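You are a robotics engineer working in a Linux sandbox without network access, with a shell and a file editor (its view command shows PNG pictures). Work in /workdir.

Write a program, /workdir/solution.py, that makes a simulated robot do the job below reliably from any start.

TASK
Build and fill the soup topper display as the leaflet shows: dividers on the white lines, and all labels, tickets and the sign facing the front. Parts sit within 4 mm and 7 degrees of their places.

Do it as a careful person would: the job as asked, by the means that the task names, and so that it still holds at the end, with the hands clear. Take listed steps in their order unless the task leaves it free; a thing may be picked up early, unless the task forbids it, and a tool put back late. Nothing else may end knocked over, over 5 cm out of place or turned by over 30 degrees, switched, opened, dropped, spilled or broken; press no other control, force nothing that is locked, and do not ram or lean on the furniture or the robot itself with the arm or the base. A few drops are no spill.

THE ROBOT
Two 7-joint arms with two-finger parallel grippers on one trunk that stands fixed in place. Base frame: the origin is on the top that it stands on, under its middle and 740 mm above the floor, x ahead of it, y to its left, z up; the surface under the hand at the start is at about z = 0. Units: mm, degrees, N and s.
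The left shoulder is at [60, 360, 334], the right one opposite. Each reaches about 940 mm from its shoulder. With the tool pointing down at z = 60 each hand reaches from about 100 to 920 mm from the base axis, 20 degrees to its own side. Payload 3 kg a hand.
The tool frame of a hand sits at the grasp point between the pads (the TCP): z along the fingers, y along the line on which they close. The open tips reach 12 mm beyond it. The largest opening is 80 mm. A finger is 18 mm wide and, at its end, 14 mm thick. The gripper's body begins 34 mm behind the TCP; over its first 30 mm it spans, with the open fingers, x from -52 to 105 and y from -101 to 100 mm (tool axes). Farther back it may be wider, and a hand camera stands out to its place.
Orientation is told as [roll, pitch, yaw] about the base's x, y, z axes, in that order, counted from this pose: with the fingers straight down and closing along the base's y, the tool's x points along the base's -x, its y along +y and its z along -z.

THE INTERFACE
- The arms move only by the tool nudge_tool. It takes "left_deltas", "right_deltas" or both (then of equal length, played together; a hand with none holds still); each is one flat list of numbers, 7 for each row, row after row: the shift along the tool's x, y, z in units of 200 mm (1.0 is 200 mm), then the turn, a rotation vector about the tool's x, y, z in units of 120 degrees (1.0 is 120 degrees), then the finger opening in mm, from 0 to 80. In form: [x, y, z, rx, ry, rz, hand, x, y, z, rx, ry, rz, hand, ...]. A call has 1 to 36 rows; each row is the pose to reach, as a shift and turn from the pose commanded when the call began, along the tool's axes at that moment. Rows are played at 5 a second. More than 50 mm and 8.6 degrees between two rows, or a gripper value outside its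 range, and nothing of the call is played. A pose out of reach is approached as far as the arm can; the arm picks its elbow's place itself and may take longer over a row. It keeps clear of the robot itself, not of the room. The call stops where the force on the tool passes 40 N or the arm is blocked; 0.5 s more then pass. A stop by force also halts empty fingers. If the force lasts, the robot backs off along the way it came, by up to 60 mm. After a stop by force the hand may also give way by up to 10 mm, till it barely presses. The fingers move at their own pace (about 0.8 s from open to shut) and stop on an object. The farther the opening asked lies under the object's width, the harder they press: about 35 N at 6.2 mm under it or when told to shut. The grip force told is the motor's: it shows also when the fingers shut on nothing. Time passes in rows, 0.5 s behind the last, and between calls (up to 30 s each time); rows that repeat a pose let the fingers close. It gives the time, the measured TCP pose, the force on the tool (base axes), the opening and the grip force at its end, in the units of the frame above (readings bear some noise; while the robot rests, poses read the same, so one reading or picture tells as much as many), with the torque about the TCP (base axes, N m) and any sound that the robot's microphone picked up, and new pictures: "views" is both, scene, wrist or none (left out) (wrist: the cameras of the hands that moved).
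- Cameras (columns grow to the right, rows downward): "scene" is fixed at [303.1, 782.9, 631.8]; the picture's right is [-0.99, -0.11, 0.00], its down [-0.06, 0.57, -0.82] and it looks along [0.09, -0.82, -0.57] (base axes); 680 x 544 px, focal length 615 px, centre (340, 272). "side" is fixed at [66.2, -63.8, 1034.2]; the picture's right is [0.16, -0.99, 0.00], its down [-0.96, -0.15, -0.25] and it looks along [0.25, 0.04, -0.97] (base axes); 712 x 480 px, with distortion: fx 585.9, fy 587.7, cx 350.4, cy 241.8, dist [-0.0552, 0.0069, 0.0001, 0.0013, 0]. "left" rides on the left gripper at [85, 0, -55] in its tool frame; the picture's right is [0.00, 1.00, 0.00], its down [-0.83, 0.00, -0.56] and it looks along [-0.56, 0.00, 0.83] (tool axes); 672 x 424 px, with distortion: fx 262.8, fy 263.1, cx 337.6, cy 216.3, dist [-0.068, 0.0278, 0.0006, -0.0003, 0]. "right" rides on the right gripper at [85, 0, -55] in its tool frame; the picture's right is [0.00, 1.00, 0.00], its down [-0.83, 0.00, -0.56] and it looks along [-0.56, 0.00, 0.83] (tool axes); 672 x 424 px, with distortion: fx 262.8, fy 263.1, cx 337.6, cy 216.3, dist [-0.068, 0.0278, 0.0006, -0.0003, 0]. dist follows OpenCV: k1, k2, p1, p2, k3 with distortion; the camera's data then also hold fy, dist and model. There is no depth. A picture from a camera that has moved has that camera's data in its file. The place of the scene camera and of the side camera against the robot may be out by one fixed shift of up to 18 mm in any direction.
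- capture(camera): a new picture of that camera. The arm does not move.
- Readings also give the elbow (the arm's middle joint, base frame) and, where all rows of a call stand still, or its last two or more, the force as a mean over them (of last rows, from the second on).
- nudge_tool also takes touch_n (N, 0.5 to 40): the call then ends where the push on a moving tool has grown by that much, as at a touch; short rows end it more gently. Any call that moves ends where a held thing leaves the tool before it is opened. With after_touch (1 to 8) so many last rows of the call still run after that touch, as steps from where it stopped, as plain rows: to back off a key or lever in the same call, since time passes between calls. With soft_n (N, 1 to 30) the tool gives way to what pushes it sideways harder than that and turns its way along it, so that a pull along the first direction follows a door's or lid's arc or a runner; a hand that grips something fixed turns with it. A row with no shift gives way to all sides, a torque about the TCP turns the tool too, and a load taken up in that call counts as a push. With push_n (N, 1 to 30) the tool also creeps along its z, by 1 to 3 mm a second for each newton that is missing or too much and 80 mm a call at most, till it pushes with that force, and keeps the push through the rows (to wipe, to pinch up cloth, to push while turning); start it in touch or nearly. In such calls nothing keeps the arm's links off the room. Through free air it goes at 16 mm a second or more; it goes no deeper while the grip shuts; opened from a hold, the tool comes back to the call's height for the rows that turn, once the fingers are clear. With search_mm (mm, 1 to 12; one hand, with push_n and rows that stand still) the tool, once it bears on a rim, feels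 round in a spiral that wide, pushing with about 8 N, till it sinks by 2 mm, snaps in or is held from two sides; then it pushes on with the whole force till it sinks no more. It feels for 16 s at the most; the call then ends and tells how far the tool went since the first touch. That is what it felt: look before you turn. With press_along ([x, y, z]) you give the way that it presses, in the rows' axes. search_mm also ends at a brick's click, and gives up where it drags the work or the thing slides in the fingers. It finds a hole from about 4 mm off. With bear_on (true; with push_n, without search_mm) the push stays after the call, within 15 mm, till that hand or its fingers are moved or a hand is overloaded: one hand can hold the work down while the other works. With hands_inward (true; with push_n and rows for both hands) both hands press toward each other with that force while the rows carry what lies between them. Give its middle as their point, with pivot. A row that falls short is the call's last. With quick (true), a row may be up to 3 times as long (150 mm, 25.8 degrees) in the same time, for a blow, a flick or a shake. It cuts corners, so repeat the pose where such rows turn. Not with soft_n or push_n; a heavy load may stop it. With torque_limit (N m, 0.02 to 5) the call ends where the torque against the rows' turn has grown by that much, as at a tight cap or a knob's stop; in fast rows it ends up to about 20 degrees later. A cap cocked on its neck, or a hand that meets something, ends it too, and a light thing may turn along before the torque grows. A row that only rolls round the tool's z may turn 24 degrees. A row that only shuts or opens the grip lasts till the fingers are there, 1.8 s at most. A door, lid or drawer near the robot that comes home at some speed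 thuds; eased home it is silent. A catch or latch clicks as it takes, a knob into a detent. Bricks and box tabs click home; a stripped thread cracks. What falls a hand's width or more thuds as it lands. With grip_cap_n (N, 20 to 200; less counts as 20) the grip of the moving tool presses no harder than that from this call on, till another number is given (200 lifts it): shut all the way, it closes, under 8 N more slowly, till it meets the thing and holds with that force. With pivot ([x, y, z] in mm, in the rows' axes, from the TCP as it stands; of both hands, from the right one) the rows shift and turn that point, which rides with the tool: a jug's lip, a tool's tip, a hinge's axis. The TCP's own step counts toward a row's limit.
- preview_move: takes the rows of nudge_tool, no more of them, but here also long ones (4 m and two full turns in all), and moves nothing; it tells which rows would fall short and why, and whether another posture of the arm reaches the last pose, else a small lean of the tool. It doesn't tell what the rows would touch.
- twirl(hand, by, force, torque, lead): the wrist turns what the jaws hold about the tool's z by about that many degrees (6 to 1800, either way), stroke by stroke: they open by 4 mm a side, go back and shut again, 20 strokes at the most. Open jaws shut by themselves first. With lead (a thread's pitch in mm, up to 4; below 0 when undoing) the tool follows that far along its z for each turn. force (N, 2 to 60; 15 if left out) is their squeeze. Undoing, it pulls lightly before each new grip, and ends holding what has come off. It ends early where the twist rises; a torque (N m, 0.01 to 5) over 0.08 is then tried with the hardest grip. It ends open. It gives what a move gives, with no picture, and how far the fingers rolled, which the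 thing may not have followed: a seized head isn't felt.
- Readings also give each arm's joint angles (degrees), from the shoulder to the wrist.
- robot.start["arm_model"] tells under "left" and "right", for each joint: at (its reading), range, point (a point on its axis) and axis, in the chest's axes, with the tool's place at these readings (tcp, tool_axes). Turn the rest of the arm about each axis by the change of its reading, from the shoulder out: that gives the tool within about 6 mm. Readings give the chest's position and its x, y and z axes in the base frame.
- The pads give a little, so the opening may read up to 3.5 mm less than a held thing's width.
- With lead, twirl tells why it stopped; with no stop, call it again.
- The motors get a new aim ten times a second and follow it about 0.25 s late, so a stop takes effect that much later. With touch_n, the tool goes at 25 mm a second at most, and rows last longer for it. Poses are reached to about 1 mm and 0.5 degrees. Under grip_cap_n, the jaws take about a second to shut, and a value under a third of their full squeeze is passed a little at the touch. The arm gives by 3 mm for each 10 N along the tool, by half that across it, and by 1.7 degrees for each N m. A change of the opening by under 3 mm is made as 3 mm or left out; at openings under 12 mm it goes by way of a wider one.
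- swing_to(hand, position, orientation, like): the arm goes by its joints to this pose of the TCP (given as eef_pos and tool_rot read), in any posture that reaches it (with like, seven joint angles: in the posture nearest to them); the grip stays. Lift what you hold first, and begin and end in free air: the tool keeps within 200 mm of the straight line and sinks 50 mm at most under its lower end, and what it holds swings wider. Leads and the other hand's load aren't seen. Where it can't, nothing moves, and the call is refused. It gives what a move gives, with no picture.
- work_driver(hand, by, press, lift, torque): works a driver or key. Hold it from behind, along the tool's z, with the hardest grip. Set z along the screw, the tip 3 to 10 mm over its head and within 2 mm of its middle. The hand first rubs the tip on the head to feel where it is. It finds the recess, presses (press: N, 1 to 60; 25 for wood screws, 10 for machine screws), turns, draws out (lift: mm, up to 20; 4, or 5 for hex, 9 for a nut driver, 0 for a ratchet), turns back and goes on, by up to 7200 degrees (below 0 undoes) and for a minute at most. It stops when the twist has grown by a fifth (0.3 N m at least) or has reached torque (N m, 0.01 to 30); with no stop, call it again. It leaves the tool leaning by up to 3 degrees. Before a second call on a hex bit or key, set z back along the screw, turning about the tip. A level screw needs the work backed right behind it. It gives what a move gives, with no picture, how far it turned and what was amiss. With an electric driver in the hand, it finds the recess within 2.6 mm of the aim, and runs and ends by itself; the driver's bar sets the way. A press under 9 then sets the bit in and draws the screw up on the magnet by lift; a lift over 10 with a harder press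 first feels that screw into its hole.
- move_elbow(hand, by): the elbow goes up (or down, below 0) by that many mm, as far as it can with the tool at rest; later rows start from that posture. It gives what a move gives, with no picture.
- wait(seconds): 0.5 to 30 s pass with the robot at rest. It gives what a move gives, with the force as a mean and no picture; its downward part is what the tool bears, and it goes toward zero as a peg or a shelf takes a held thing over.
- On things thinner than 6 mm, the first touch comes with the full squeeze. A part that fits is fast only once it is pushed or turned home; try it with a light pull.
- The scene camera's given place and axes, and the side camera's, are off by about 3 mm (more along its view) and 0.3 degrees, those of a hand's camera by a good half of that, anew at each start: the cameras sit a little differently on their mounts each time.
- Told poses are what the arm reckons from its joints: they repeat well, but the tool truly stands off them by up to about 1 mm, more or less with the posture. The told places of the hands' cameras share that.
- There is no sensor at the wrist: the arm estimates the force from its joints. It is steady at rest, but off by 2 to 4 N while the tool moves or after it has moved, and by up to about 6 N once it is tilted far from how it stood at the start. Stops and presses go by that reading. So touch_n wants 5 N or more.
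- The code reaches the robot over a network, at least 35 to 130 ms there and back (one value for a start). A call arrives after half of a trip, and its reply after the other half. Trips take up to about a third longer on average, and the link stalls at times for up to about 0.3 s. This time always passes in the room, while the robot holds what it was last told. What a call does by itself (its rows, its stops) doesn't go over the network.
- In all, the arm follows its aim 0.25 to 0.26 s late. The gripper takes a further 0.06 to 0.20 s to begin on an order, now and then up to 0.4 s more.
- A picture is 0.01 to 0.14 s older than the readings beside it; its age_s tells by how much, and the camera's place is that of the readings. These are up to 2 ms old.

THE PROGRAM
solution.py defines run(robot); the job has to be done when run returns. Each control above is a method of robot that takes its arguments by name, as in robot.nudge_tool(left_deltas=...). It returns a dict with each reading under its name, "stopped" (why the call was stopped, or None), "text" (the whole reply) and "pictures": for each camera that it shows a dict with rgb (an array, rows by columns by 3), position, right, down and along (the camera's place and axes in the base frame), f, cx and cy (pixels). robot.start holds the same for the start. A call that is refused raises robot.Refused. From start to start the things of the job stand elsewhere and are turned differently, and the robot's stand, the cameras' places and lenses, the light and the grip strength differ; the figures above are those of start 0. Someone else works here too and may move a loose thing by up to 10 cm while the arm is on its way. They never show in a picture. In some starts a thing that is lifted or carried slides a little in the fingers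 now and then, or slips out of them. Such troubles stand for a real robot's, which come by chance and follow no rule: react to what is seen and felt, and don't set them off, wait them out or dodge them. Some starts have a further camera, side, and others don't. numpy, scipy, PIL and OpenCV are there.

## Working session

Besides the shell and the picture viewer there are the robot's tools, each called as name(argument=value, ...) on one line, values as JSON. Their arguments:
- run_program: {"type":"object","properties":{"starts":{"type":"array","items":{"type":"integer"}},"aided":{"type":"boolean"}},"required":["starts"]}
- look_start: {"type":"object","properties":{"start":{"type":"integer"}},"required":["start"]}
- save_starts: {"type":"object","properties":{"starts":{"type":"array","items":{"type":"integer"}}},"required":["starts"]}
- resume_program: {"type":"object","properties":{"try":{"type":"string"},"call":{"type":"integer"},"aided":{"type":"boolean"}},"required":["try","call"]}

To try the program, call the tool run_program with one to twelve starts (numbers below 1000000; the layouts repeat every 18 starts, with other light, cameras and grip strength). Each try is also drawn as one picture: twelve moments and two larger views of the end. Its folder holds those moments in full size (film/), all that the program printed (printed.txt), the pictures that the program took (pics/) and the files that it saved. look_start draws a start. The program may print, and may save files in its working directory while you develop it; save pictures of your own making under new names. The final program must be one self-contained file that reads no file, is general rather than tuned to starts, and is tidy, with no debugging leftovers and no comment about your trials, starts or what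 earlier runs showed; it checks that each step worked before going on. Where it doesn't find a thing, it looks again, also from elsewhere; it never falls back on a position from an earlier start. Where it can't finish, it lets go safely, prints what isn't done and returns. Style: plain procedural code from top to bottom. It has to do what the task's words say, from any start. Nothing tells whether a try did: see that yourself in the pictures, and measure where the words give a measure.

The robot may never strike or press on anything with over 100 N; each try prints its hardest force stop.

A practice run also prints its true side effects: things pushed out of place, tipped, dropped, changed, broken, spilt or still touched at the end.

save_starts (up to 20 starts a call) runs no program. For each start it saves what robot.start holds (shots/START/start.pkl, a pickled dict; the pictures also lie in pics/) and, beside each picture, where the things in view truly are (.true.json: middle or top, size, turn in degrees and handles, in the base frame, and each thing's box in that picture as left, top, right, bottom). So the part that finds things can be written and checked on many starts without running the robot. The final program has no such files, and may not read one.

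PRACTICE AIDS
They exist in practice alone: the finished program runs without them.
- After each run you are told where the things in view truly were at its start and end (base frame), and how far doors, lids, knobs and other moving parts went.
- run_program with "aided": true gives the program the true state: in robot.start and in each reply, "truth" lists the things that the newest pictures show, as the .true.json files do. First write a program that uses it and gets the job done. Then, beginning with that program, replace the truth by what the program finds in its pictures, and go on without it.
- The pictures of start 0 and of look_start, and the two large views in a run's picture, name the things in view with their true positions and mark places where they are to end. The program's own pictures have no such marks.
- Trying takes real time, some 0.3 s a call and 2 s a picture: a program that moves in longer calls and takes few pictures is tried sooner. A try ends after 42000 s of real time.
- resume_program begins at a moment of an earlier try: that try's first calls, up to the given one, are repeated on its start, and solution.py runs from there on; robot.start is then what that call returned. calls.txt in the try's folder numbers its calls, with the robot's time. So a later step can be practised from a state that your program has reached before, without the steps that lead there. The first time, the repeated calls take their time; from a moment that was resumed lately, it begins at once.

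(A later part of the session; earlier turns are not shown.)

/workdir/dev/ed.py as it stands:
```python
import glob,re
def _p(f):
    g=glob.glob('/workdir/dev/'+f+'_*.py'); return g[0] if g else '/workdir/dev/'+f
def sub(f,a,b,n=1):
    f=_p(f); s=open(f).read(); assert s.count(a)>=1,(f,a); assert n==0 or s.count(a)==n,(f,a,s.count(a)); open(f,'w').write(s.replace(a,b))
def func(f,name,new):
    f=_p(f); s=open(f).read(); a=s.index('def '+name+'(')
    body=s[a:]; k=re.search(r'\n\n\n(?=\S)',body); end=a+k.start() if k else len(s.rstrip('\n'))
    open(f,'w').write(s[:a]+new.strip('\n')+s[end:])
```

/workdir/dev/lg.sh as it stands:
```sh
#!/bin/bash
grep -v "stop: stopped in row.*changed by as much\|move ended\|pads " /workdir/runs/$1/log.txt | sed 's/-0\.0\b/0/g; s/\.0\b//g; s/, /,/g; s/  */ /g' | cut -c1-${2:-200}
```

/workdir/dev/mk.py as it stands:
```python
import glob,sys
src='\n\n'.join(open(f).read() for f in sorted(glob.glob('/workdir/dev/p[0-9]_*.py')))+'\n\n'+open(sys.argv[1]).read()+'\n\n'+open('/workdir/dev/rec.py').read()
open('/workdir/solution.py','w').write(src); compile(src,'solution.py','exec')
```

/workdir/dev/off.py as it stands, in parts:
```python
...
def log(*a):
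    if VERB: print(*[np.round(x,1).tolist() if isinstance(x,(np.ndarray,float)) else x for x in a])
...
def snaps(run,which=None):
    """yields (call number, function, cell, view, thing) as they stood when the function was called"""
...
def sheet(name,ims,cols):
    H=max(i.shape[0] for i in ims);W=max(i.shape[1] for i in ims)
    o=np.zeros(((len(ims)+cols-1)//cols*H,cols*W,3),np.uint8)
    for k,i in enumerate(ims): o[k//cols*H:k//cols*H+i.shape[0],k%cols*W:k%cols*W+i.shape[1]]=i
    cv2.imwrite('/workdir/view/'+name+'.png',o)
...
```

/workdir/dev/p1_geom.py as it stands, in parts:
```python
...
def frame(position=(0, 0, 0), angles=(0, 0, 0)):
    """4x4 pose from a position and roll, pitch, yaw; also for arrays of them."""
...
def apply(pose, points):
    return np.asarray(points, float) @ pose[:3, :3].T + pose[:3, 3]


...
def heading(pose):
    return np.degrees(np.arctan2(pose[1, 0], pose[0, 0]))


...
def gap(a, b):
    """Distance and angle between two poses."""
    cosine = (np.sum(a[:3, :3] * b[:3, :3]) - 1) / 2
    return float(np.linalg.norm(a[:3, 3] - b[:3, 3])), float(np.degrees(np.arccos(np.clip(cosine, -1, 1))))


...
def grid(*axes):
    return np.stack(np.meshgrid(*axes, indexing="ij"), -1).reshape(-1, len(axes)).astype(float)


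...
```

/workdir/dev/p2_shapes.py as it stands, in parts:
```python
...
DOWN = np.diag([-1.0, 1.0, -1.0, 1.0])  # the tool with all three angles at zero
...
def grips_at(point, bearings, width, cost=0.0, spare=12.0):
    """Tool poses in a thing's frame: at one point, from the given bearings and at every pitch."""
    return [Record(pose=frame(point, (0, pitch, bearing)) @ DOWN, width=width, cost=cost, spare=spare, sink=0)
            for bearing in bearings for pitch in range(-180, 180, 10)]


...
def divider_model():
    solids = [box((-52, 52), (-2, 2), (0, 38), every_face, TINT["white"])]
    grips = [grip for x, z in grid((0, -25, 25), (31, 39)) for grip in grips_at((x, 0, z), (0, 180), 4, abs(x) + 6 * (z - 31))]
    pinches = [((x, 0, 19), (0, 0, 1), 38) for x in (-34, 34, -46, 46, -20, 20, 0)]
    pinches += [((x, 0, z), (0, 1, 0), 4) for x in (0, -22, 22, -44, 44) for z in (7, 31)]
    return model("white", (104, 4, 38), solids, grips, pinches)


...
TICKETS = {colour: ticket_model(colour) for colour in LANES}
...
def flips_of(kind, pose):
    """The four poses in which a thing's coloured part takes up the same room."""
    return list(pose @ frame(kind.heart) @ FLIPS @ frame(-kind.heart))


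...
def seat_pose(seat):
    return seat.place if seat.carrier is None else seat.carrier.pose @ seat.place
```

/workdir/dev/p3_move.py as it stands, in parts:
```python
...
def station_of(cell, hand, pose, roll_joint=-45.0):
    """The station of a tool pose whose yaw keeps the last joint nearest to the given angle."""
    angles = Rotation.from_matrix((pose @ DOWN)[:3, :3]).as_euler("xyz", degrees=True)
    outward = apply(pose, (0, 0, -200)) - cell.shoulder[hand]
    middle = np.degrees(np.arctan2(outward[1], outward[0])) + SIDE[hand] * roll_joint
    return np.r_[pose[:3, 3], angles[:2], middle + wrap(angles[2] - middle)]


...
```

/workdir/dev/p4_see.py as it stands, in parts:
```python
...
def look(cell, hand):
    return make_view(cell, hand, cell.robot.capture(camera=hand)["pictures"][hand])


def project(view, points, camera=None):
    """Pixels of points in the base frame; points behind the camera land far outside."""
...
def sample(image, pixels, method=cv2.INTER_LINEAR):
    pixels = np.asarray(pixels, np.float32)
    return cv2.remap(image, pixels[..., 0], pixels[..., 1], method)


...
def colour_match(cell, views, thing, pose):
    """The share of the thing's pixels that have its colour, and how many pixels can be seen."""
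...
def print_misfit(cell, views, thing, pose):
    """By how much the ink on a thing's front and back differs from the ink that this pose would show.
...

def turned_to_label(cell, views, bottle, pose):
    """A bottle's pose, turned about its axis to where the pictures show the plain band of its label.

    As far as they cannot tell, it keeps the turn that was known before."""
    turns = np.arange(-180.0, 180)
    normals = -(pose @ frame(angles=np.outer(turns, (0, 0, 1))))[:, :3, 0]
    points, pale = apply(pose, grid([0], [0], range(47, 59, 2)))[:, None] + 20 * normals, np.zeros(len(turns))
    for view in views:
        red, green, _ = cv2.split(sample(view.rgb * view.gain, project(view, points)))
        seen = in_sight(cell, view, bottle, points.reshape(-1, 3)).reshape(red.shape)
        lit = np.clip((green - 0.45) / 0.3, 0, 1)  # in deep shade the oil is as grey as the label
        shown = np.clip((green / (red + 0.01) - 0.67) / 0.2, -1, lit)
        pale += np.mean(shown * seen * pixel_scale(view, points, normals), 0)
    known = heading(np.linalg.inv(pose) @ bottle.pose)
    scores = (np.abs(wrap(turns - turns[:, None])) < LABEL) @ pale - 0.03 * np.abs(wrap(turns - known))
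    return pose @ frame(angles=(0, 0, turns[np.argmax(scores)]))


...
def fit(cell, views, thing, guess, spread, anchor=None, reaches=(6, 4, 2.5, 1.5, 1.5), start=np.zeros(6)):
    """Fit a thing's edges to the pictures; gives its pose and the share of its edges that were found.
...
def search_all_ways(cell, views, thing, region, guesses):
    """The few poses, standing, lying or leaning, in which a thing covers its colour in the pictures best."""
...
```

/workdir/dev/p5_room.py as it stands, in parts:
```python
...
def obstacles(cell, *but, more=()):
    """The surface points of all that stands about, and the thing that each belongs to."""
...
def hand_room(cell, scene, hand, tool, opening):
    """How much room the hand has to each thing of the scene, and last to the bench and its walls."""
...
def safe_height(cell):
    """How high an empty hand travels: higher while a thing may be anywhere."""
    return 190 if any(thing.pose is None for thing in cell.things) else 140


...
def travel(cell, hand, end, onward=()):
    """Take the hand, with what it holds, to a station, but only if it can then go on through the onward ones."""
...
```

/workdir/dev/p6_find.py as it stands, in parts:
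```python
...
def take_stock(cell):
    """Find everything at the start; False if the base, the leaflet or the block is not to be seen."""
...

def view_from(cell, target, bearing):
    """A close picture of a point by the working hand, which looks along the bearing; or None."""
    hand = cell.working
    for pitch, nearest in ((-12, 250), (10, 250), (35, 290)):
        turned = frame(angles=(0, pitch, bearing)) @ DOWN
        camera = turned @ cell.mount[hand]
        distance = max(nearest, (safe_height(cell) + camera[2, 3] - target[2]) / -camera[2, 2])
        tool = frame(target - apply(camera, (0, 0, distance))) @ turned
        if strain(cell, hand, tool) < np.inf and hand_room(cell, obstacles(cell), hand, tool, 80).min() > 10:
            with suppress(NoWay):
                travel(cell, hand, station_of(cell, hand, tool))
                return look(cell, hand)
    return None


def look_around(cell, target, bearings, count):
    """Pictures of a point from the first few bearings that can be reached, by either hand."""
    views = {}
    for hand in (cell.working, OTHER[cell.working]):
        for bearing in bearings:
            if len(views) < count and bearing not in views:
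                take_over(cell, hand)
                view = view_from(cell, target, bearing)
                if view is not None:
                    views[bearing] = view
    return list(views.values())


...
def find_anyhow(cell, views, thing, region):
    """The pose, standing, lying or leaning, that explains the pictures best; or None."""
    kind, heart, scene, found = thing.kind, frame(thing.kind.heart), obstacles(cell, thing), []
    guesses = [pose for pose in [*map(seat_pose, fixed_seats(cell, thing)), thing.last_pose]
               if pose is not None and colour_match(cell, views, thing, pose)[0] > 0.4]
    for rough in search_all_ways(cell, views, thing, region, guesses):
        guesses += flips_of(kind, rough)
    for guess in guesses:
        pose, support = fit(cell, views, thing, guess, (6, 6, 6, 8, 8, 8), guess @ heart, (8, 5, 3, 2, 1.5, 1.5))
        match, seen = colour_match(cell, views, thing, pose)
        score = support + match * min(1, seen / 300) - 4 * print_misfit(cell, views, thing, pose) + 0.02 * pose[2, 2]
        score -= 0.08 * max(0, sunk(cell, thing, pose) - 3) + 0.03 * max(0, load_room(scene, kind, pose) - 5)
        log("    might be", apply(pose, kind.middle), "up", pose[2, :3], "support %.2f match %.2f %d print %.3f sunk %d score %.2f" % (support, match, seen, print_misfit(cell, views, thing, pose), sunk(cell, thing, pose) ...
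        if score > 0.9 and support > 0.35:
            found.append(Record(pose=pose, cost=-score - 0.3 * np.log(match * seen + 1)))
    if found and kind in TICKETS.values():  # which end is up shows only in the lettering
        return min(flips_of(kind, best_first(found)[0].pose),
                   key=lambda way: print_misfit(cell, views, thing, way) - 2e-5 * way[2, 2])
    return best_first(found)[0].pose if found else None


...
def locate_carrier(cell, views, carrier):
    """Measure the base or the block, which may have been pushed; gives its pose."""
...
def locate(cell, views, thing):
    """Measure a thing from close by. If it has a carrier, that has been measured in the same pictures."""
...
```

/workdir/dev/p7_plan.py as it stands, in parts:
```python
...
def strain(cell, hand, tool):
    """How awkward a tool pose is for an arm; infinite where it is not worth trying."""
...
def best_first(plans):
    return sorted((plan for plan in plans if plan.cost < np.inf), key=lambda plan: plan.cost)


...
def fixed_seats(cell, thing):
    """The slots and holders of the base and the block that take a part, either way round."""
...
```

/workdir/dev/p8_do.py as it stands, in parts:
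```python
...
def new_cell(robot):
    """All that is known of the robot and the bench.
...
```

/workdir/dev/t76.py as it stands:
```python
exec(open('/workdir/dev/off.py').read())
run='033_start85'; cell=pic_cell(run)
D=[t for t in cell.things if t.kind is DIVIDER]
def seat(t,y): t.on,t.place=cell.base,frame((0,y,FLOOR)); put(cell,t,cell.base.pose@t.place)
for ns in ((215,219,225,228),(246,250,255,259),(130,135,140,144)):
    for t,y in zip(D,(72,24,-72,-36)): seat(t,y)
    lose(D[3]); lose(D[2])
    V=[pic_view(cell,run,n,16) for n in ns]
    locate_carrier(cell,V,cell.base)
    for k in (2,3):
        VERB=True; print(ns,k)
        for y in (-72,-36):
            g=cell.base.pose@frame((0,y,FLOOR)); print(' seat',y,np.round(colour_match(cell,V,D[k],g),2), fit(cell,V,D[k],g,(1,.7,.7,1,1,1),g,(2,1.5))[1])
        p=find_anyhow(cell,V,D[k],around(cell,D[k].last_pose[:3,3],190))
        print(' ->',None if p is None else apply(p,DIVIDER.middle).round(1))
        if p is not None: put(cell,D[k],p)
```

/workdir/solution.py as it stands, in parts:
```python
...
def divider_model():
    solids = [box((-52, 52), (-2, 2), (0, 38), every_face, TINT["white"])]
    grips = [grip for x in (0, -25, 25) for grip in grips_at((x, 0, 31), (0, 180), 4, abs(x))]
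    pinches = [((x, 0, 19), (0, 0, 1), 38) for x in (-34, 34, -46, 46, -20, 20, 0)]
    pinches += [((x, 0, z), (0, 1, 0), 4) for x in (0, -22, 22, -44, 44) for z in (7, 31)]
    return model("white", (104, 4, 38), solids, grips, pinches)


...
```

View /workdir/view/a.png

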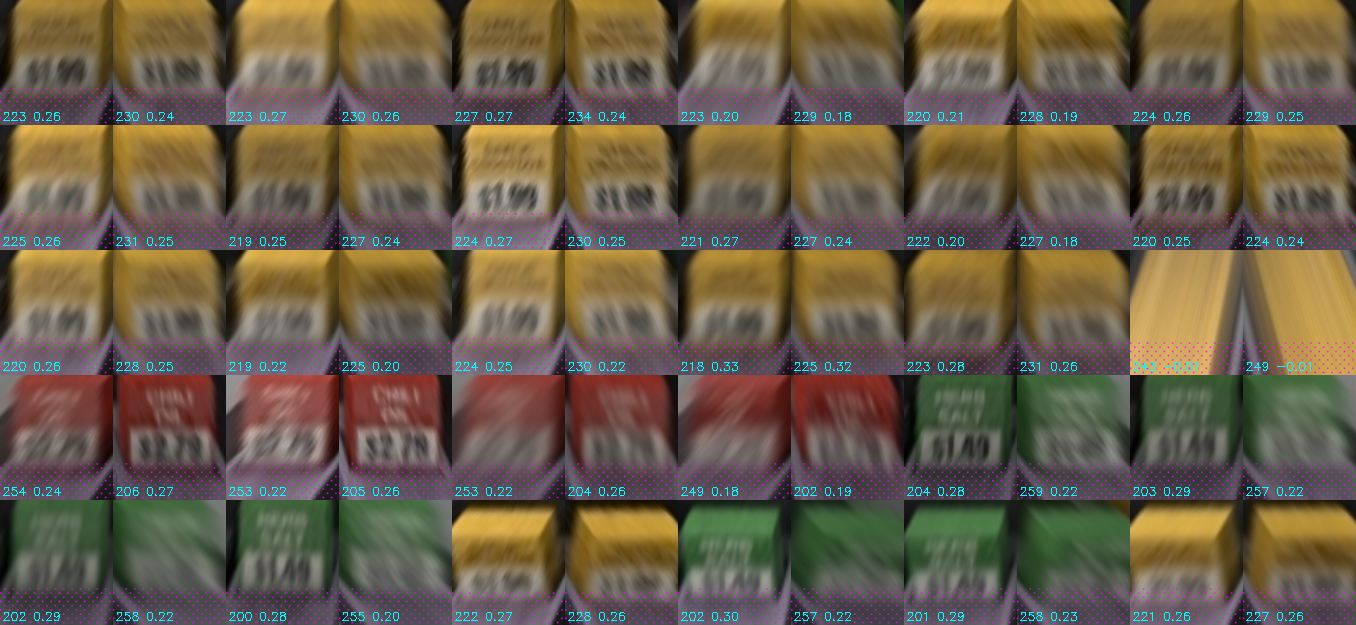

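```bash
cd /workdir/dev && grep -n -A6 "^def safe_height\|^def is_upright\|^def heading" p*.py | cut -c1-170; python3 - <<'E'
from ed import *
sub('p2','''    grips = [grip for x, z in grid((0, -25, 25), (31, 39)) for grip in grips_at((x, 0, z), (0, 180), 4, abs(x) + 6 * (z - 31))]
''','''    grips = [grip for x in (0, -25, 25) for grip in grips_at((x, 0, 31), (0, 180), 4, abs(x))]
    grips += grips_at((0, 0, 40), (0, 180), 4, 50)  # by the very edge, for one that stands against another
''')
func('p6','view_from','''
def view_from(cell, target, bearing, close):
    """A picture of a point by the working hand, which looks along the bearing; or None.

    Unless it is to be a close one, the hand stays above all that may stand there."""
    hand, lowest = cell.working, 0 if close else safe_height(cell)
    for pitch, nearest in ((15, 170), (0, 170), (0, 220)) if close else ((-12, 250), (10, 250), (35, 290)):
        turned = frame(angles=(0, pitch, bearing)) @ DOWN
        camera = turned @ cell.mount[hand]
        distance = max(nearest, (lowest + camera[2, 3] - target[2]) / -camera[2, 2])
        tool = frame(target - apply(camera, (0, 0, distance))) @ turned
        if strain(cell, hand, tool) < np.inf and hand_room(cell, obstacles(cell), hand, tool, 80).min() > 10:
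            with suppress(NoWay):
                travel(cell, hand, station_of(cell, hand, tool))
                return look(cell, hand)
    return None
''')
sub('p6','def look_around(cell, target, bearings, count):','def look_around(cell, target, bearings, count, close=False):')
sub('p6','view_from(cell, target, bearing)\n','view_from(cell, target, bearing, close)\n')
sub('p6','''    guesses = [pose for pose in [*map(seat_pose, fixed_seats(cell, thing)), thing.last_pose]
               if pose is not None and colour_match(cell, views, thing, pose)[0] > 0.4]
    for rough in search_all_ways(cell, views, thing, region, guesses):
        guesses += flips_of(kind, rough)
    for guess in guesses:
        pose, support = fit(cell, views, thing, guess, (6, 6, 6, 8, 8, 8), guess @ heart, (8, 5, 3, 2, 1.5, 1.5))
''','''    seats = [seat_pose(seat) for seat in fixed_seats(cell, thing)]
    guesses = [pose for pose in [*seats, thing.last_pose]
               if pose is not None and colour_match(cell, views, thing, pose)[0] > 0.4]
    fits = [fit(cell, views, thing, seat, (0.7,) * 6, seat, (2, 1.5))
            for seat in seats if colour_match(cell, views, thing, seat)[0] > 0.4]
    for rough in search_all_ways(cell, views, thing, region, guesses):
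        guesses += flips_of(kind, rough)
    fits += [fit(cell, views, thing, guess, (6, 6, 6, 8, 8, 8), guess @ heart, (8, 5, 3, 2, 1.5, 1.5))
             for guess in guesses]
    for pose, support in fits:
''')
sub('p6','''    if found and kind in TICKETS.values():  # which end is up shows only in the lettering
        return min(flips_of(kind, best_first(found)[0].pose),
                   key=lambda way: print_misfit(cell, views, thing, way) - 2e-5 * way[2, 2])
''','''    if found and kind in TICKETS.values():
        return turned_to_lettering(cell, views, thing, best_first(found)[0].pose)
''')
sub('p4','''def turned_to_label(''','''def turned_to_lettering(cell, views, ticket, pose):
    """A ticket's pose, flipped as its lettering shows; as far as that cannot tell, the least from how it was before."""
    return min(flips_of(ticket.kind, pose),
               key=lambda way: print_misfit(cell, views, ticket, way) + 2e-7 * gap(way, ticket.last_pose)[1])


def turned_to_label(''')
E
cat > exp_read.py <<'E'
def run(robot):
    cell=new_cell(robot); take_stock(cell)
    for t in [t for t in cell.things if 'ticket' in t.name]:
        for back in (0,180)[:1+(t.kind.colour=='yellow')]:
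            V=look_around(cell,apply(t.pose,t.kind.heart),[heading(t.pose)+back+d for d in (15,-15,0,35,-35,55,-55)],2,True)
            log('READ',t.name,back,len(V))
            if V:
                locate_carrier(cell,V,cell.block); locate(cell,V,t)
E
python3 mk.py exp_read.py; cd ..; python3 dev/t76.py | grep -- "->"
```

```text
p1_geom.py:24:def heading(pose):
p1_geom.py-25-    return np.degrees(np.arctan2(pose[1, 0], pose[0, 0]))
p1_geom.py-26-
p1_geom.py-27-
p1_geom.py-28-def level(pose):
p1_geom.py-29-    """The pose set flat on the bench."""
p1_geom.py-30-    return frame((*pose[:2, 3], 0), (0, 0, heading(pose)))
--
p1_geom.py:43:def is_upright(pose):
p1_geom.py-44-    return pose[2, 2] > NEARLY_ONE
p1_geom.py-45-
p1_geom.py-46-
p1_geom.py-47-def from_axes(position, y, z):
p1_geom.py-48-    pose = frame(position)
p1_geom.py-49-    pose[:3, :3] = np.c_[np.cross(y, z), y, z]
--
p5_room.py:111:def safe_height(cell):
p5_room.py-112-    """How high an empty hand travels: higher while a thing may be anywhere."""
p5_room.py-113-    return 190 if any(thing.pose is None for thing in cell.things) else 140
p5_room.py-114-
p5_room.py-115-
p5_room.py-116-def pushed_out(cell, hand, station, reach):
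p5_room.py-117-    """The station moved away from the mast and the arms' feet, to where the hand can turn freely."""
 -> [372.3 -63.8  46.2]
 -> [367.6 -63.9  31.7]
 -> [372.4 -64.3  46.1]
 -> [367.8 -63.5  31.3]
 -> [363.8 -26.1  48. ]
 -> [367.9 -29.2  31.4]
```

run_program(starts=[0,3,15,22,28,63], aided=true)

```text
start 0: the program ran to its end; ended at 69 s after 51 calls; force stops 0; side effects: none; picture: runs/036_start0/film.png
truly, at the start (base frame, mm): lane divider middle [386.0, 326.0, 29.0], turned -103.0 degrees; lane divider middle [376.0, 285.0, 29.0], turned -103.0 degrees; lane divider middle [366.0, 245.0, 29.0], turned -103.0 degrees; lane divider middle [356.0, 204.0, 29.0], turned -103.0 degrees; header sign middle [469.0, 242.0, 83.0], turned -103.0 degrees; herb salt carton middle [168.0, -29.0, 31.0], turned -150.0 degrees; herb salt carton middle [475.0, -167.0, 31.0], turned 131.0 degrees; green price ticket middle [276.0, 288.0, 30.0], turned -103.0 degrees; crouton carton middle [248.0, -295.0, 46.0], turned 62.0 degrees; crouton carton middle [300.0, -197.0, 46.0], turned 105.0 degrees; yellow price ticket middle [290.0, 349.0, 30.0], turned -103.0 degrees; chili oil bottle middle [573.0, -309.0, 53.0], turned 93.0 degrees; chili oil bottle middle [113.0, -164.0, 53.0], turned 137.0 degrees; red price ticket middle [261.0, 227.0, 30.0], turned -103.0 degrees; leaflet middle [632.0, 41.0, 133.0], turned -91.0 degrees; parts block middle [371.0, 265.0, 18.0], turned -103.0 degrees
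truly, at the end (base frame, mm): lane divider middle [386.0, 326.0, 29.0], turned -103.0 degrees; lane divider middle [376.0, 285.0, 29.0], turned -103.0 degrees; lane divider middle [366.0, 245.0, 29.0], turned -103.0 degrees; lane divider middle [356.0, 204.0, 29.0], turned -103.0 degrees; header sign middle [469.0, 242.0, 83.0], turned -103.0 degrees; herb salt carton middle [168.0, -29.0, 31.0], turned -150.0 degrees; herb salt carton middle [475.0, -167.0, 31.0], turned 131.0 degrees; green price ticket middle [276.0, 288.0, 30.0], turned -103.0 degrees; crouton carton middle [248.0, -295.0, 46.0], turned 62.0 degrees; crouton carton middle [300.0, -197.0, 46.0], turned 105.0 degrees; yellow price ticket middle [290.0, 349.0, 30.0], turned -103.0 degrees; chili oil bottle middle [573.0, -309.0, 53.0], turned 93.0 degrees; chili oil bottle middle [113.0, -164.0, 53.0], turned 137.0 degrees; red price ticket middle [261.0, 227.0, 30.0], turned -103.0 degrees; parts block middle [371.0, 265.0, 18.0], turned -103.0 degrees; display base middle [368.0, 8.0, 20.0], turned -90.0 degrees

start 3: the program ran to its end; ended at 60 s after 65 calls; force stops 0; side effects: none; picture: runs/036_start3/film.png
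truly, at the start (base frame, mm): lane divider middle [286.0, 307.0, 29.0], turned -97.0 degrees; lane divider middle [281.0, 265.0, 29.0], turned -97.0 degrees; lane divider middle [277.0, 224.0, 29.0], turned -97.0 degrees; lane divider middle [272.0, 182.0, 29.0], turned -97.0 degrees; header sign middle [379.0, 233.0, 83.0], turned -97.0 degrees; herb salt carton middle [201.0, 103.0, 31.0], turned -92.0 degrees; herb salt carton middle [276.0, -152.0, 31.0], turned -47.0 degrees; green price ticket middle [182.0, 256.0, 30.0], turned -97.0 degrees; crouton carton middle [244.0, -11.0, 46.0], turned -135.0 degrees; crouton carton middle [578.0, -325.0, 46.0], turned -1.0 degrees; yellow price ticket middle [189.0, 318.0, 30.0], turned -97.0 degrees; chili oil bottle middle [470.0, -189.0, 53.0], turned -67.0 degrees; chili oil bottle middle [408.0, -356.0, 53.0], turned 51.0 degrees; red price ticket middle [174.0, 193.0, 30.0], turned -97.0 degrees; leaflet middle [652.0, 128.0, 133.0], turned -89.0 degrees; display base middle [418.0, 8.0, 20.0], turned -90.0 degrees
truly, at the end (base frame, mm): lane divider middle [286.0, 307.0, 29.0], turned -97.0 degrees; lane divider middle [281.0, 265.0, 29.0], turned -97.0 degrees; lane divider middle [277.0, 224.0, 29.0], turned -97.0 degrees; lane divider middle [272.0, 182.0, 29.0], turned -97.0 degrees; header sign middle [379.0, 233.0, 83.0], turned -97.0 degrees; herb salt carton middle [201.0, 103.0, 31.0], turned -92.0 degrees; herb salt carton middle [276.0, -152.0, 31.0], turned -47.0 degrees; green price ticket middle [182.0, 256.0, 30.0], turned -97.0 degrees; crouton carton middle [244.0, -11.0, 46.0], turned -135.0 degrees; crouton carton middle [578.0, -325.0, 46.0], turned -1.0 degrees; yellow price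 ticket middle [189.0, 318.0, 30.0], turned -97.0 degrees; chili oil bottle middle [470.0, -189.0, 53.0], turned -67.0 degrees; chili oil bottle middle [408.0, -356.0, 53.0], turned 51.0 degrees; red price ticket middle [174.0, 193.0, 30.0], turned -97.0 degrees; parts block middle [279.0, 244.0, 18.0], turned -97.0 degrees; display base middle [418.0, 8.0, 20.0], turned -90.0 degrees

start 15: the program ran to its end; ended at 67 s after 51 calls; force stops 0; side effects: none; picture: runs/036_start15/film.png
truly, at the start (base frame, mm): lane divider middle [185.0, 230.0, 29.0], turned -88.0 degrees; lane divider middle [186.0, 188.0, 29.0], turned -88.0 degrees; lane divider middle [188.0, 146.0, 29.0], turned -88.0 degrees; lane divider middle [189.0, 104.0, 29.0], turned -88.0 degrees; header sign middle [287.0, 171.0, 83.0], turned -88.0 degrees; herb salt carton middle [402.0, -366.0, 31.0], turned -86.0 degrees; herb salt carton middle [223.0, -401.0, 31.0], turned 121.0 degrees; green price ticket middle [89.0, 164.0, 30.0], turned -88.0 degrees; crouton carton middle [79.0, -106.0, 46.0], turned -136.0 degrees; crouton carton middle [81.0, -238.0, 46.0], turned -12.0 degrees; yellow price ticket middle [87.0, 227.0, 30.0], turned -88.0 degrees; chili oil bottle middle [186.0, -252.0, 53.0], turned 149.0 degrees; chili oil bottle middle [346.0, -243.0, 53.0], turned -119.0 degrees; red price ticket middle [91.0, 101.0, 30.0], turned -88.0 degrees; leaflet middle [510.0, 25.0, 133.0], turned -97.0 degrees; display base middle [268.0, -42.0, 20.0], turned -90.0 degrees
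truly, at the end (base frame, mm): lane divider middle [185.0, 230.0, 29.0], turned -88.0 degrees; lane divider middle [186.0, 188.0, 29.0], turned -88.0 degrees; lane divider middle [188.0, 146.0, 29.0], turned -88.0 degrees; lane divider middle [189.0, 104.0, 29.0], turned -88.0 degrees; header sign middle [287.0, 171.0, 83.0], turned -88.0 degrees; herb salt carton middle [402.0, -366.0, 31.0], turned -86.0 degrees; herb salt carton middle [223.0, -401.0, 31.0], turned 121.0 degrees; green price ticket middle [89.0, 164.0, 30.0], turned -88.0 degrees; crouton carton middle [79.0, -106.0, 46.0], turned -136.0 degrees; crouton carton middle [81.0, -238.0, 46.0], turned -12.0 degrees; yellow price ticket middle [87.0, 227.0, 30.0], turned -88.0 degrees; chili oil bottle middle [186.0, -252.0, 53.0], turned 149.0 degrees; chili oil bottle middle [346.0, -243.0, 53.0], turned -119.0 degrees; red price ticket middle [91.0, 101.0, 30.0], turned -88.0 degrees; parts block middle [187.0, 167.0, 18.0], turned -88.0 degrees; display base middle [268.0, -42.0, 20.0], turned -90.0 degrees

start 22: the program ran to its end; ended at 70 s after 48 calls; force stops 0; side effects: none; picture: runs/036_start22/film.png
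truly, at the start (base frame, mm): lane divider middle [315.0, 309.0, 29.0], turned -94.0 degrees; lane divider middle [312.0, 267.0, 29.0], turned -94.0 degrees; lane divider middle [309.0, 225.0, 29.0], turned -94.0 degrees; lane divider middle [306.0, 183.0, 29.0], turned -94.0 degrees; header sign middle [411.0, 239.0, 83.0], turned -94.0 degrees; herb salt carton middle [514.0, -332.0, 31.0], turned -87.0 degrees; herb salt carton middle [399.0, -321.0, 31.0], turned -29.0 degrees; green price ticket middle [213.0, 252.0, 30.0], turned -94.0 degrees; crouton carton middle [208.0, -311.0, 46.0], turned 161.0 degrees; crouton carton middle [306.0, -343.0, 46.0], turned 135.0 degrees; yellow price ticket middle [217.0, 315.0, 30.0], turned -94.0 degrees; chili oil bottle middle [392.0, -223.0, 53.0], turned 13.0 degrees; chili oil bottle middle [275.0, 41.0, 53.0], turned 2.0 degrees; red price ticket middle [209.0, 190.0, 30.0], turned -94.0 degrees; leaflet middle [641.0, 103.0, 133.0], turned -87.0 degrees; display base middle [418.0, 8.0, 20.0], turned -90.0 degrees
truly, at the end (base frame, mm): lane divider middle [315.0, 309.0, 29.0], turned -94.0 degrees; lane divider middle [312.0, 267.0, 29.0], turned -94.0 degrees; lane divider middle [309.0, 225.0, 29.0], turned -94.0 degrees; lane divider middle [306.0, 183.0, 29.0], turned -94.0 degrees; header sign middle [411.0, 239.0, 83.0], turned -94.0 degrees; herb salt carton middle [514.0, -332.0, 31.0], turned -87.0 degrees; herb salt carton middle [399.0, -321.0, 31.0], turned -29.0 degrees; green price ticket middle [213.0, 252.0, 30.0], turned -94.0 degrees; crouton carton middle [208.0, -311.0, 46.0], turned 161.0 degrees; crouton carton middle [306.0, -343.0, 46.0], turned 135.0 degrees; yellow price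 ticket middle [217.0, 315.0, 30.0], turned -94.0 degrees; chili oil bottle middle [392.0, -223.0, 53.0], turned 13.0 degrees; chili oil bottle middle [275.0, 41.0, 53.0], turned 2.0 degrees; red price ticket middle [209.0, 190.0, 30.0], turned -94.0 degrees; parts block middle [310.0, 246.0, 18.0], turned -94.0 degrees; display base middle [418.0, 8.0, 20.0], turned -90.0 degrees

start 28: the program ran to its end; ended at 49 s after 34 calls; force stops 0; side effects: none; picture: runs/036_start28/film.png
truly, at the start (base frame, mm): lane divider middle [280.0, 310.0, 29.0], turned -75.0 degrees; lane divider middle [291.0, 270.0, 29.0], turned -75.0 degrees; lane divider middle [302.0, 229.0, 29.0], turned -75.0 degrees; lane divider middle [312.0, 189.0, 29.0], turned -75.0 degrees; header sign middle [393.0, 275.0, 83.0], turned -75.0 degrees; herb salt carton middle [430.0, -320.0, 31.0], turned 39.0 degrees; herb salt carton middle [460.0, -244.0, 31.0], turned -140.0 degrees; green price ticket middle [202.0, 225.0, 30.0], turned -75.0 degrees; crouton carton middle [302.0, -422.0, 46.0], turned -140.0 degrees; crouton carton middle [388.0, -243.0, 46.0], turned 57.0 degrees; yellow price ticket middle [185.0, 286.0, 30.0], turned -75.0 degrees; chili oil bottle middle [181.0, -135.0, 53.0], turned -1.0 degrees; chili oil bottle middle [510.0, -355.0, 53.0], turned 77.0 degrees; red price ticket middle [218.0, 164.0, 30.0], turned -75.0 degrees; leaflet middle [608.0, 16.0, 133.0], turned -86.0 degrees; parts block middle [296.0, 250.0, 18.0], turned -75.0 degrees
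truly, at the end (base frame, mm): lane divider middle [280.0, 310.0, 29.0], turned -75.0 degrees; lane divider middle [291.0, 270.0, 29.0], turned -75.0 degrees; lane divider middle [302.0, 229.0, 29.0], turned -75.0 degrees; lane divider middle [312.0, 189.0, 29.0], turned -75.0 degrees; header sign middle [393.0, 275.0, 83.0], turned -75.0 degrees; herb salt carton middle [430.0, -320.0, 31.0], turned 39.0 degrees; herb salt carton middle [460.0, -244.0, 31.0], turned -140.0 degrees; green price ticket middle [202.0, 225.0, 30.0], turned -75.0 degrees; crouton carton middle [302.0, -422.0, 46.0], turned -140.0 degrees; crouton carton middle [388.0, -243.0, 46.0], turned 57.0 degrees; yellow price ticket middle [185.0, 286.0, 30.0], turned -75.0 degrees; chili oil bottle middle [181.0, -135.0, 53.0], turned -1.0 degrees; chili oil bottle middle [510.0, -355.0, 53.0], turned 77.0 degrees; red price ticket middle [218.0, 164.0, 30.0], turned -75.0 degrees; leaflet middle [608.0, 16.0, 133.0], turned -86.0 degrees; display base middle [368.0, -42.0, 20.0], turned -90.0 degrees
~~~^^^^^^^^^^^^
  File "solution.py", line 1235, in take_over
    park(cell, OTHER[hand])
    ~~~~^^^^^^^^^^^^^^^^^^^
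  File "solution.py", line 1230, in park
    travel(cell, hand, spots[hand])
    ~~~~~~^^^^^^^^^^^^^^^^^^^^^^^^^
  File "solution.py", line 1214, in travel
    raise NoWay("there is no clear way for the " + hand + " hand")
<run_path>.NoWay: there is no clear way for the right hand

start 63: the program ran to its end; ended at 72 s after 46 calls; force stops 0; side effects: none; picture: runs/036_start63/film.png
truly, at the start (base frame, mm): lane divider middle [362.0, 353.0, 29.0], turned -70.0 degrees; lane divider middle [377.0, 314.0, 29.0], turned -70.0 degrees; lane divider middle [391.0, 274.0, 29.0], turned -70.0 degrees; lane divider middle [406.0, 235.0, 29.0], turned -70.0 degrees; header sign middle [478.0, 329.0, 83.0], turned -70.0 degrees; herb salt carton middle [300.0, -163.0, 31.0], turned -73.0 degrees; herb salt carton middle [161.0, -27.0, 31.0], turned -150.0 degrees; green price ticket middle [292.0, 260.0, 30.0], turned -70.0 degrees; crouton carton middle [422.0, -417.0, 46.0], turned -27.0 degrees; crouton carton middle [573.0, -340.0, 46.0], turned -158.0 degrees; yellow price ticket middle [270.0, 319.0, 30.0], turned -70.0 degrees; chili oil bottle middle [204.0, -286.0, 53.0], turned 34.0 degrees; chili oil bottle middle [425.0, -249.0, 53.0], turned 89.0 degrees; red price ticket middle [314.0, 201.0, 30.0], turned -70.0 degrees; parts block middle [384.0, 294.0, 18.0], turned -70.0 degrees; leaflet middle [678.0, -10.0, 133.0], turned -91.0 degrees
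truly, at the end (base frame, mm): lane divider middle [362.0, 353.0, 29.0], turned -70.0 degrees; lane divider middle [377.0, 314.0, 29.0], turned -70.0 degrees; lane divider middle [391.0, 274.0, 29.0], turned -70.0 degrees; lane divider middle [406.0, 235.0, 29.0], turned -70.0 degrees; header sign middle [478.0, 329.0, 83.0], turned -70.0 degrees; herb salt carton middle [300.0, -163.0, 31.0], turned -73.0 degrees; herb salt carton middle [161.0, -27.0, 31.0], turned -150.0 degrees; green price ticket middle [292.0, 260.0, 30.0], turned -70.0 degrees; crouton carton middle [422.0, -417.0, 46.0], turned -27.0 degrees; crouton carton middle [573.0, -340.0, 46.0], turned -158.0 degrees; yellow price ticket middle [270.0, 319.0, 30.0], turned -70.0 degrees; chili oil bottle middle [204.0, -286.0, 53.0], turned 34.0 degrees; chili oil bottle middle [425.0, -249.0, 53.0], turned 89.0 degrees; red price ticket middle [314.0, 201.0, 30.0], turned -70.0 degrees; parts block middle [384.0, 294.0, 18.0], turned -70.0 degrees; display base middle [418.0, 8.0, 20.0], turned -90.0 degrees
```

```bash
cd /workdir && grep -h "READ" runs/036_*/log.txt | cut -d' ' -f3,5,6 | tr '\n' ';'; echo; dev/lg.sh 036_start28 | tail -32 | head -14 | cut -c1-200; cat > dev/t79.py <<'E'
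exec(open('/workdir/dev/off.py').read())
ims=[]
for f in sorted(_g.glob('/workdir/runs/036*/rec.pkl')):
    for n,fn,cell,v,t in snaps(f[:-8],'locate'):
        V=cell.views; locate(cell,V,t)
        m=np.array([print_misfit(cell,V,t,w) for w in flips_of(t.kind,t.pose)])
        print(f.split('/')[-2],t.name,len(V),((m[1:]-m[0])*1000).round(1))
        y,z=np.meshgrid(np.arange(20,-20.1,-.4),np.arange(44,-.1,-.4)); P=apply(t.pose,np.dstack([np.full(y.shape,-1.5),y,z]))
        for w in V: ims.append(np.clip(sample(w.rgb*w.gain,project(w,P))[...,::-1]*125,0,255).astype(np.uint8))
sheet('a',ims,12)
E
python3 dev/t79.py; sed -n 116,252p dev/p5_room.py
```

```text
green 0 2;yellow 0 2;yellow 180 2;red 0 2;green 0 2;yellow 0 1;yellow 180 0;red 0 2;green 0 2;yellow 0 2;yellow 180 2;red 0 2;green 0 2;green 0 2;yellow 0 0;yellow 180 0;red 0 2;green 0 2;yellow 0 2;yellow 180 2;red 0 2;
[29] arm cannot follow right [545.4,-275.9,357.5] [-89,37,111,124,-35,73,37] -527.9
[29] arm cannot follow right [603,-445.8,482.2] [-90,34,104,97,-33,92,14] -523.5
[29] Traceback (most recent call last):
 File "solution.py",line 1226,in park
 travel(cell,hand,spots[hand])
 ~~~~~~^^^^^^^^^^^^^^^^^^^^^^^^^
 File "solution.py",line 1214,in travel
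 raise NoWay("there is no clear way for the " + hand + " hand")
<run_path>.NoWay: there is no clear way for the right hand

During handling of the above exception,another exception occurred:

Traceback (most recent call last):
 File "solution.py",line 2603,in run
036_start0 green ticket 2 [76.1 32.9 76.1]
036_start0 yellow ticket 2 [39.8  3.6 39.8]
036_start0 yellow ticket 2 [33.3  0.  30.9]
036_start0 red ticket 2 [58.  27.6 58. ]
036_start15 green ticket 2 [76.9 39.7 76.9]
036_start15 yellow ticket 1 [7.5 0.1 7.5]
036_start15 red ticket 2 [42.4 23.1 42.4]
036_start22 green ticket 2 [52.4 28.6 52.4]
036_start22 yellow ticket 2 [22.7  2.4 22.7]
036_start22 yellow ticket 2 [39.3  0.  36. ]
036_start22 red ticket 2 [36.8 22.7 36.8]
036_start28 green ticket 2 [48.9 27.6 48.9]
036_start3 green ticket 2 [56.4 33.4 56.4]
036_start3 red ticket 2 [38.  25.4 38. ]
036_start63 green ticket 2 [61.  31.8 61. ]
036_start63 yellow ticket 2 [15.6  1.8 15.6]
036_start63 yellow ticket 2 [36.8 -0.  33.5]
036_start63 red ticket 2 [35.4 22.2 35.4]
def pushed_out(cell, hand, station, reach):
    """The station moved away from the mast and the arms' feet, to where the hand can turn freely."""
    station, own, other = np.array(station, float), cell.shoulder[hand][:2], cell.shoulder[OTHER[hand]][:2]
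    for centre, least, most in [(np.zeros(2), 200, None), (other, 250, None), (own, reach, 730)] * 3:
        away = station[:2] - centre
        station[:2] = centre + unit(away) * np.clip(np.linalg.norm(away), least, most)
    return station


def bowed(cell, hand, start, end, reach=330):
    """Stations from near one station to near another, which keep at least that reach from the shoulder."""
    start, end = [pushed_out(cell, hand, station, reach) for station in (start, end)]
    return [pushed_out(cell, hand, start + (end - start) * k / 3, reach) for k in range(4)]


def route(cell, scene, hand, start, end, opening, load=None, reach=330):
    """The lowest clear way from one station to another, as stations without the first; or None."""
    ends = [room_at(cell, scene, hand, station, opening, load) for station in (start, end)]
    if ends[1] < -3:
        return None
    far = np.linalg.norm(start[:3] - end[:3]) > 60 or np.abs(start[3:] - end[3:]).max() > 20
    lowest = max(min(start[2], end[2]), safe_height(cell) if load is None and far else 0)
    for height in lowest + np.array([0, 15, 30, 50, 75, 100, 135, 175, 220, 280]):
        ups = [np.r_[station[:2], max(station[2], height), station[3:]] for station in (start, end)]
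        middle = bowed(cell, hand, *ups, reach) if far else ups
        for way in ([*middle, end], [ups[0], *middle, ups[1], end]):
            for station in between([start, *way], 14, 7):
                needed = min(12, *(min(room - 1, 4) + max(0, np.linalg.norm(station[:2] - at[:2]) - 15) / 5
                                   for room, at in zip(ends, (start, end))))
                if room_at(cell, scene, hand, station, opening, load) < needed:
                    break
            else:
                return way
    return None


def unwind(cell, hand, room):
    """Bring an arm that has wound itself up back to a posture with its elbow up, in swings that the room allows."""
    arm, third = cell.arm[hand], np.eye(7)[2]
    for _ in range(4):
        now = joints_now(cell, hand)
        tool, angles = arm_pose(arm, now)[0], now
        while abs(angles[2]) > 3:
            trial = joints_for(cell, hand, angles - 3 * third * np.sign(angles), tool, 1 - third)
            if (trial is None or np.abs(trial - arm.limits).min() < min(2, np.abs(now - arm.limits).min())
                    or np.dot(gap(tool, arm_pose(arm, (trial + now) / 2)[0]), (1, 3)) > room - 8):
                break
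            angles = trial
        if abs(angles[2] - now[2]) > 12:
            with suppress(cell.robot.Refused):
                cell.readings = cell.robot.swing_to(hand=hand, position=cell.readings[hand + "_eef_pos"],
                                                    orientation=cell.readings[hand + "_tool_rot"], like=angles.tolist())
            follow_load(cell, hand)
            log("   unwound", np.int32(now), np.int32(angles), np.int32(joints_now(cell, hand)), "room", room)  #dev
        if abs(joints_now(cell, hand)[2] - now[2]) < 6:
            break


def surroundings(cell, hand):
    """What a hand has to keep clear of, how wide its fingers stand, and its load."""
    thing, other = held_by(cell, hand), OTHER[hand]
    beside = new_thing("hand", hand_model(round(cell.readings[other + "_grip_width"])), tool_now(cell, other))
    return (obstacles(cell, thing, more=[] if cell.parked[other] else [beside]),
            max(cell.opening[hand], cell.readings[hand + "_grip_width"]), thing and (thing.kind, thing.in_tool))


def way_to(cell, hand, end, onward=()):
    """A clear way that the arm can follow, with what it holds, to a station and on through others; or None."""
    if any(np.linalg.norm(end - vain) < 8 for vain in cell.stopped[hand]):
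        return None
    scene, opening, load = surroundings(cell, hand)
    if cell.parked[OTHER[hand]]:
        unwind(cell, hand, room_at(cell, scene, hand, station_now(cell, hand), opening, load))
    for reach in (330, 450, 550):
        way = route(cell, scene, hand, station_now(cell, hand), end, opening, load, reach)
        if way is not None and in_reach(cell, hand, [*way, *onward]):
            return way
    return None


def swing_home(cell, hand):
    """Take an arm that has no way on back to its first posture by its joints, rising till that swing is clear."""
    arm, start = cell.arm[hand], cell.robot.start
    for _ in range(4):
        (scene, opening, load), now = surroundings(cell, hand), joints_now(cell, hand)
        poses = [arm_pose(arm, now + (arm.at - now) * share) for share in np.linspace(0, 1, 30)]
        if all(room_at(cell, scene, hand, station_of(cell, hand, tool), opening, load) > 15
               and joints[3, 1] > elbow_limit(cell, hand) for tool, _, joints in poses):
            cell.readings = cell.robot.swing_to(hand=hand, position=start[hand + "_eef_pos"],
                                                orientation=start[hand + "_tool_rot"], like=arm.at.tolist())
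            cell.parked[hand] = False
            follow_load(cell, hand)
            log("  SWUNG", hand, np.int32(now), np.int32(joints_now(cell, hand)))  #dev
            return
        higher = pushed_out(cell, hand, station_now(cell, hand) + (0, 0, 60, 0, 0, 0), 250)
        if not (higher[2] < 480 and room_at(cell, scene, hand, higher, opening, load) > 5
                and in_reach(cell, hand, [higher]) and move(cell, hand, [higher])):
            return


def travel(cell, hand, end, onward=()):
    """Take the hand, with what it holds, to a station, but only if it can then go on through the onward ones."""
    way = way_to(cell, hand, np.array(end, float), onward)
    if way is None:
        raise NoWay("there is no clear way for the " + hand + " hand")
    if not move(cell, hand, way, step=30 if held_by(cell, hand) else 45):
        cell.stopped[hand].append(way[-1])
        raise Setback("the " + hand + " hand was stopped on its way")


def park(cell, hand):
    """Take a hand out of the other one's way; an arm that cannot rise at once first goes aside."""
    if not cell.parked[hand]:
        (_, back), (right, _) = bench(cell)
        spots = {"left": (320, 680, 430, 0, 0, 40), "right": (min(600, back - 130), right + 170, 500, 0, 0, 0)}
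        try:
            travel(cell, hand, spots[hand])
        except NoWay:
            cell.stopped[hand] = [end for end in cell.stopped[hand] if end[2] < 400]
            travel(cell, hand, (min(540, back - 200), 250 * SIDE[hand], 340, 0, 0, 0))
            travel(cell, hand, spots[hand])
        cell.parked[hand] = True


def take_over(cell, hand):
    park(cell, OTHER[hand])
    cell.working = hand


def draw_up(cell):
    """Raise hands that are low: straight up, else drawn back along the fingers or away from the robot."""
    for hand in SIDE:
        now, height = station_now(cell, hand), safe_height(cell) + 10
        if now[2] < height - 13:
            up, back = np.r_[now[:2], height, now[3:]], np.r_[apply(tool_at(now), (0, 0, -40)), now[3:]]
            out = pushed_out(cell, hand, up, 400)
            ways = [[up], [back, np.r_[back[:2], up[2:]]], [now + (0, 0, 40, 0, 0, 0), out], [back, out], [back]]
```

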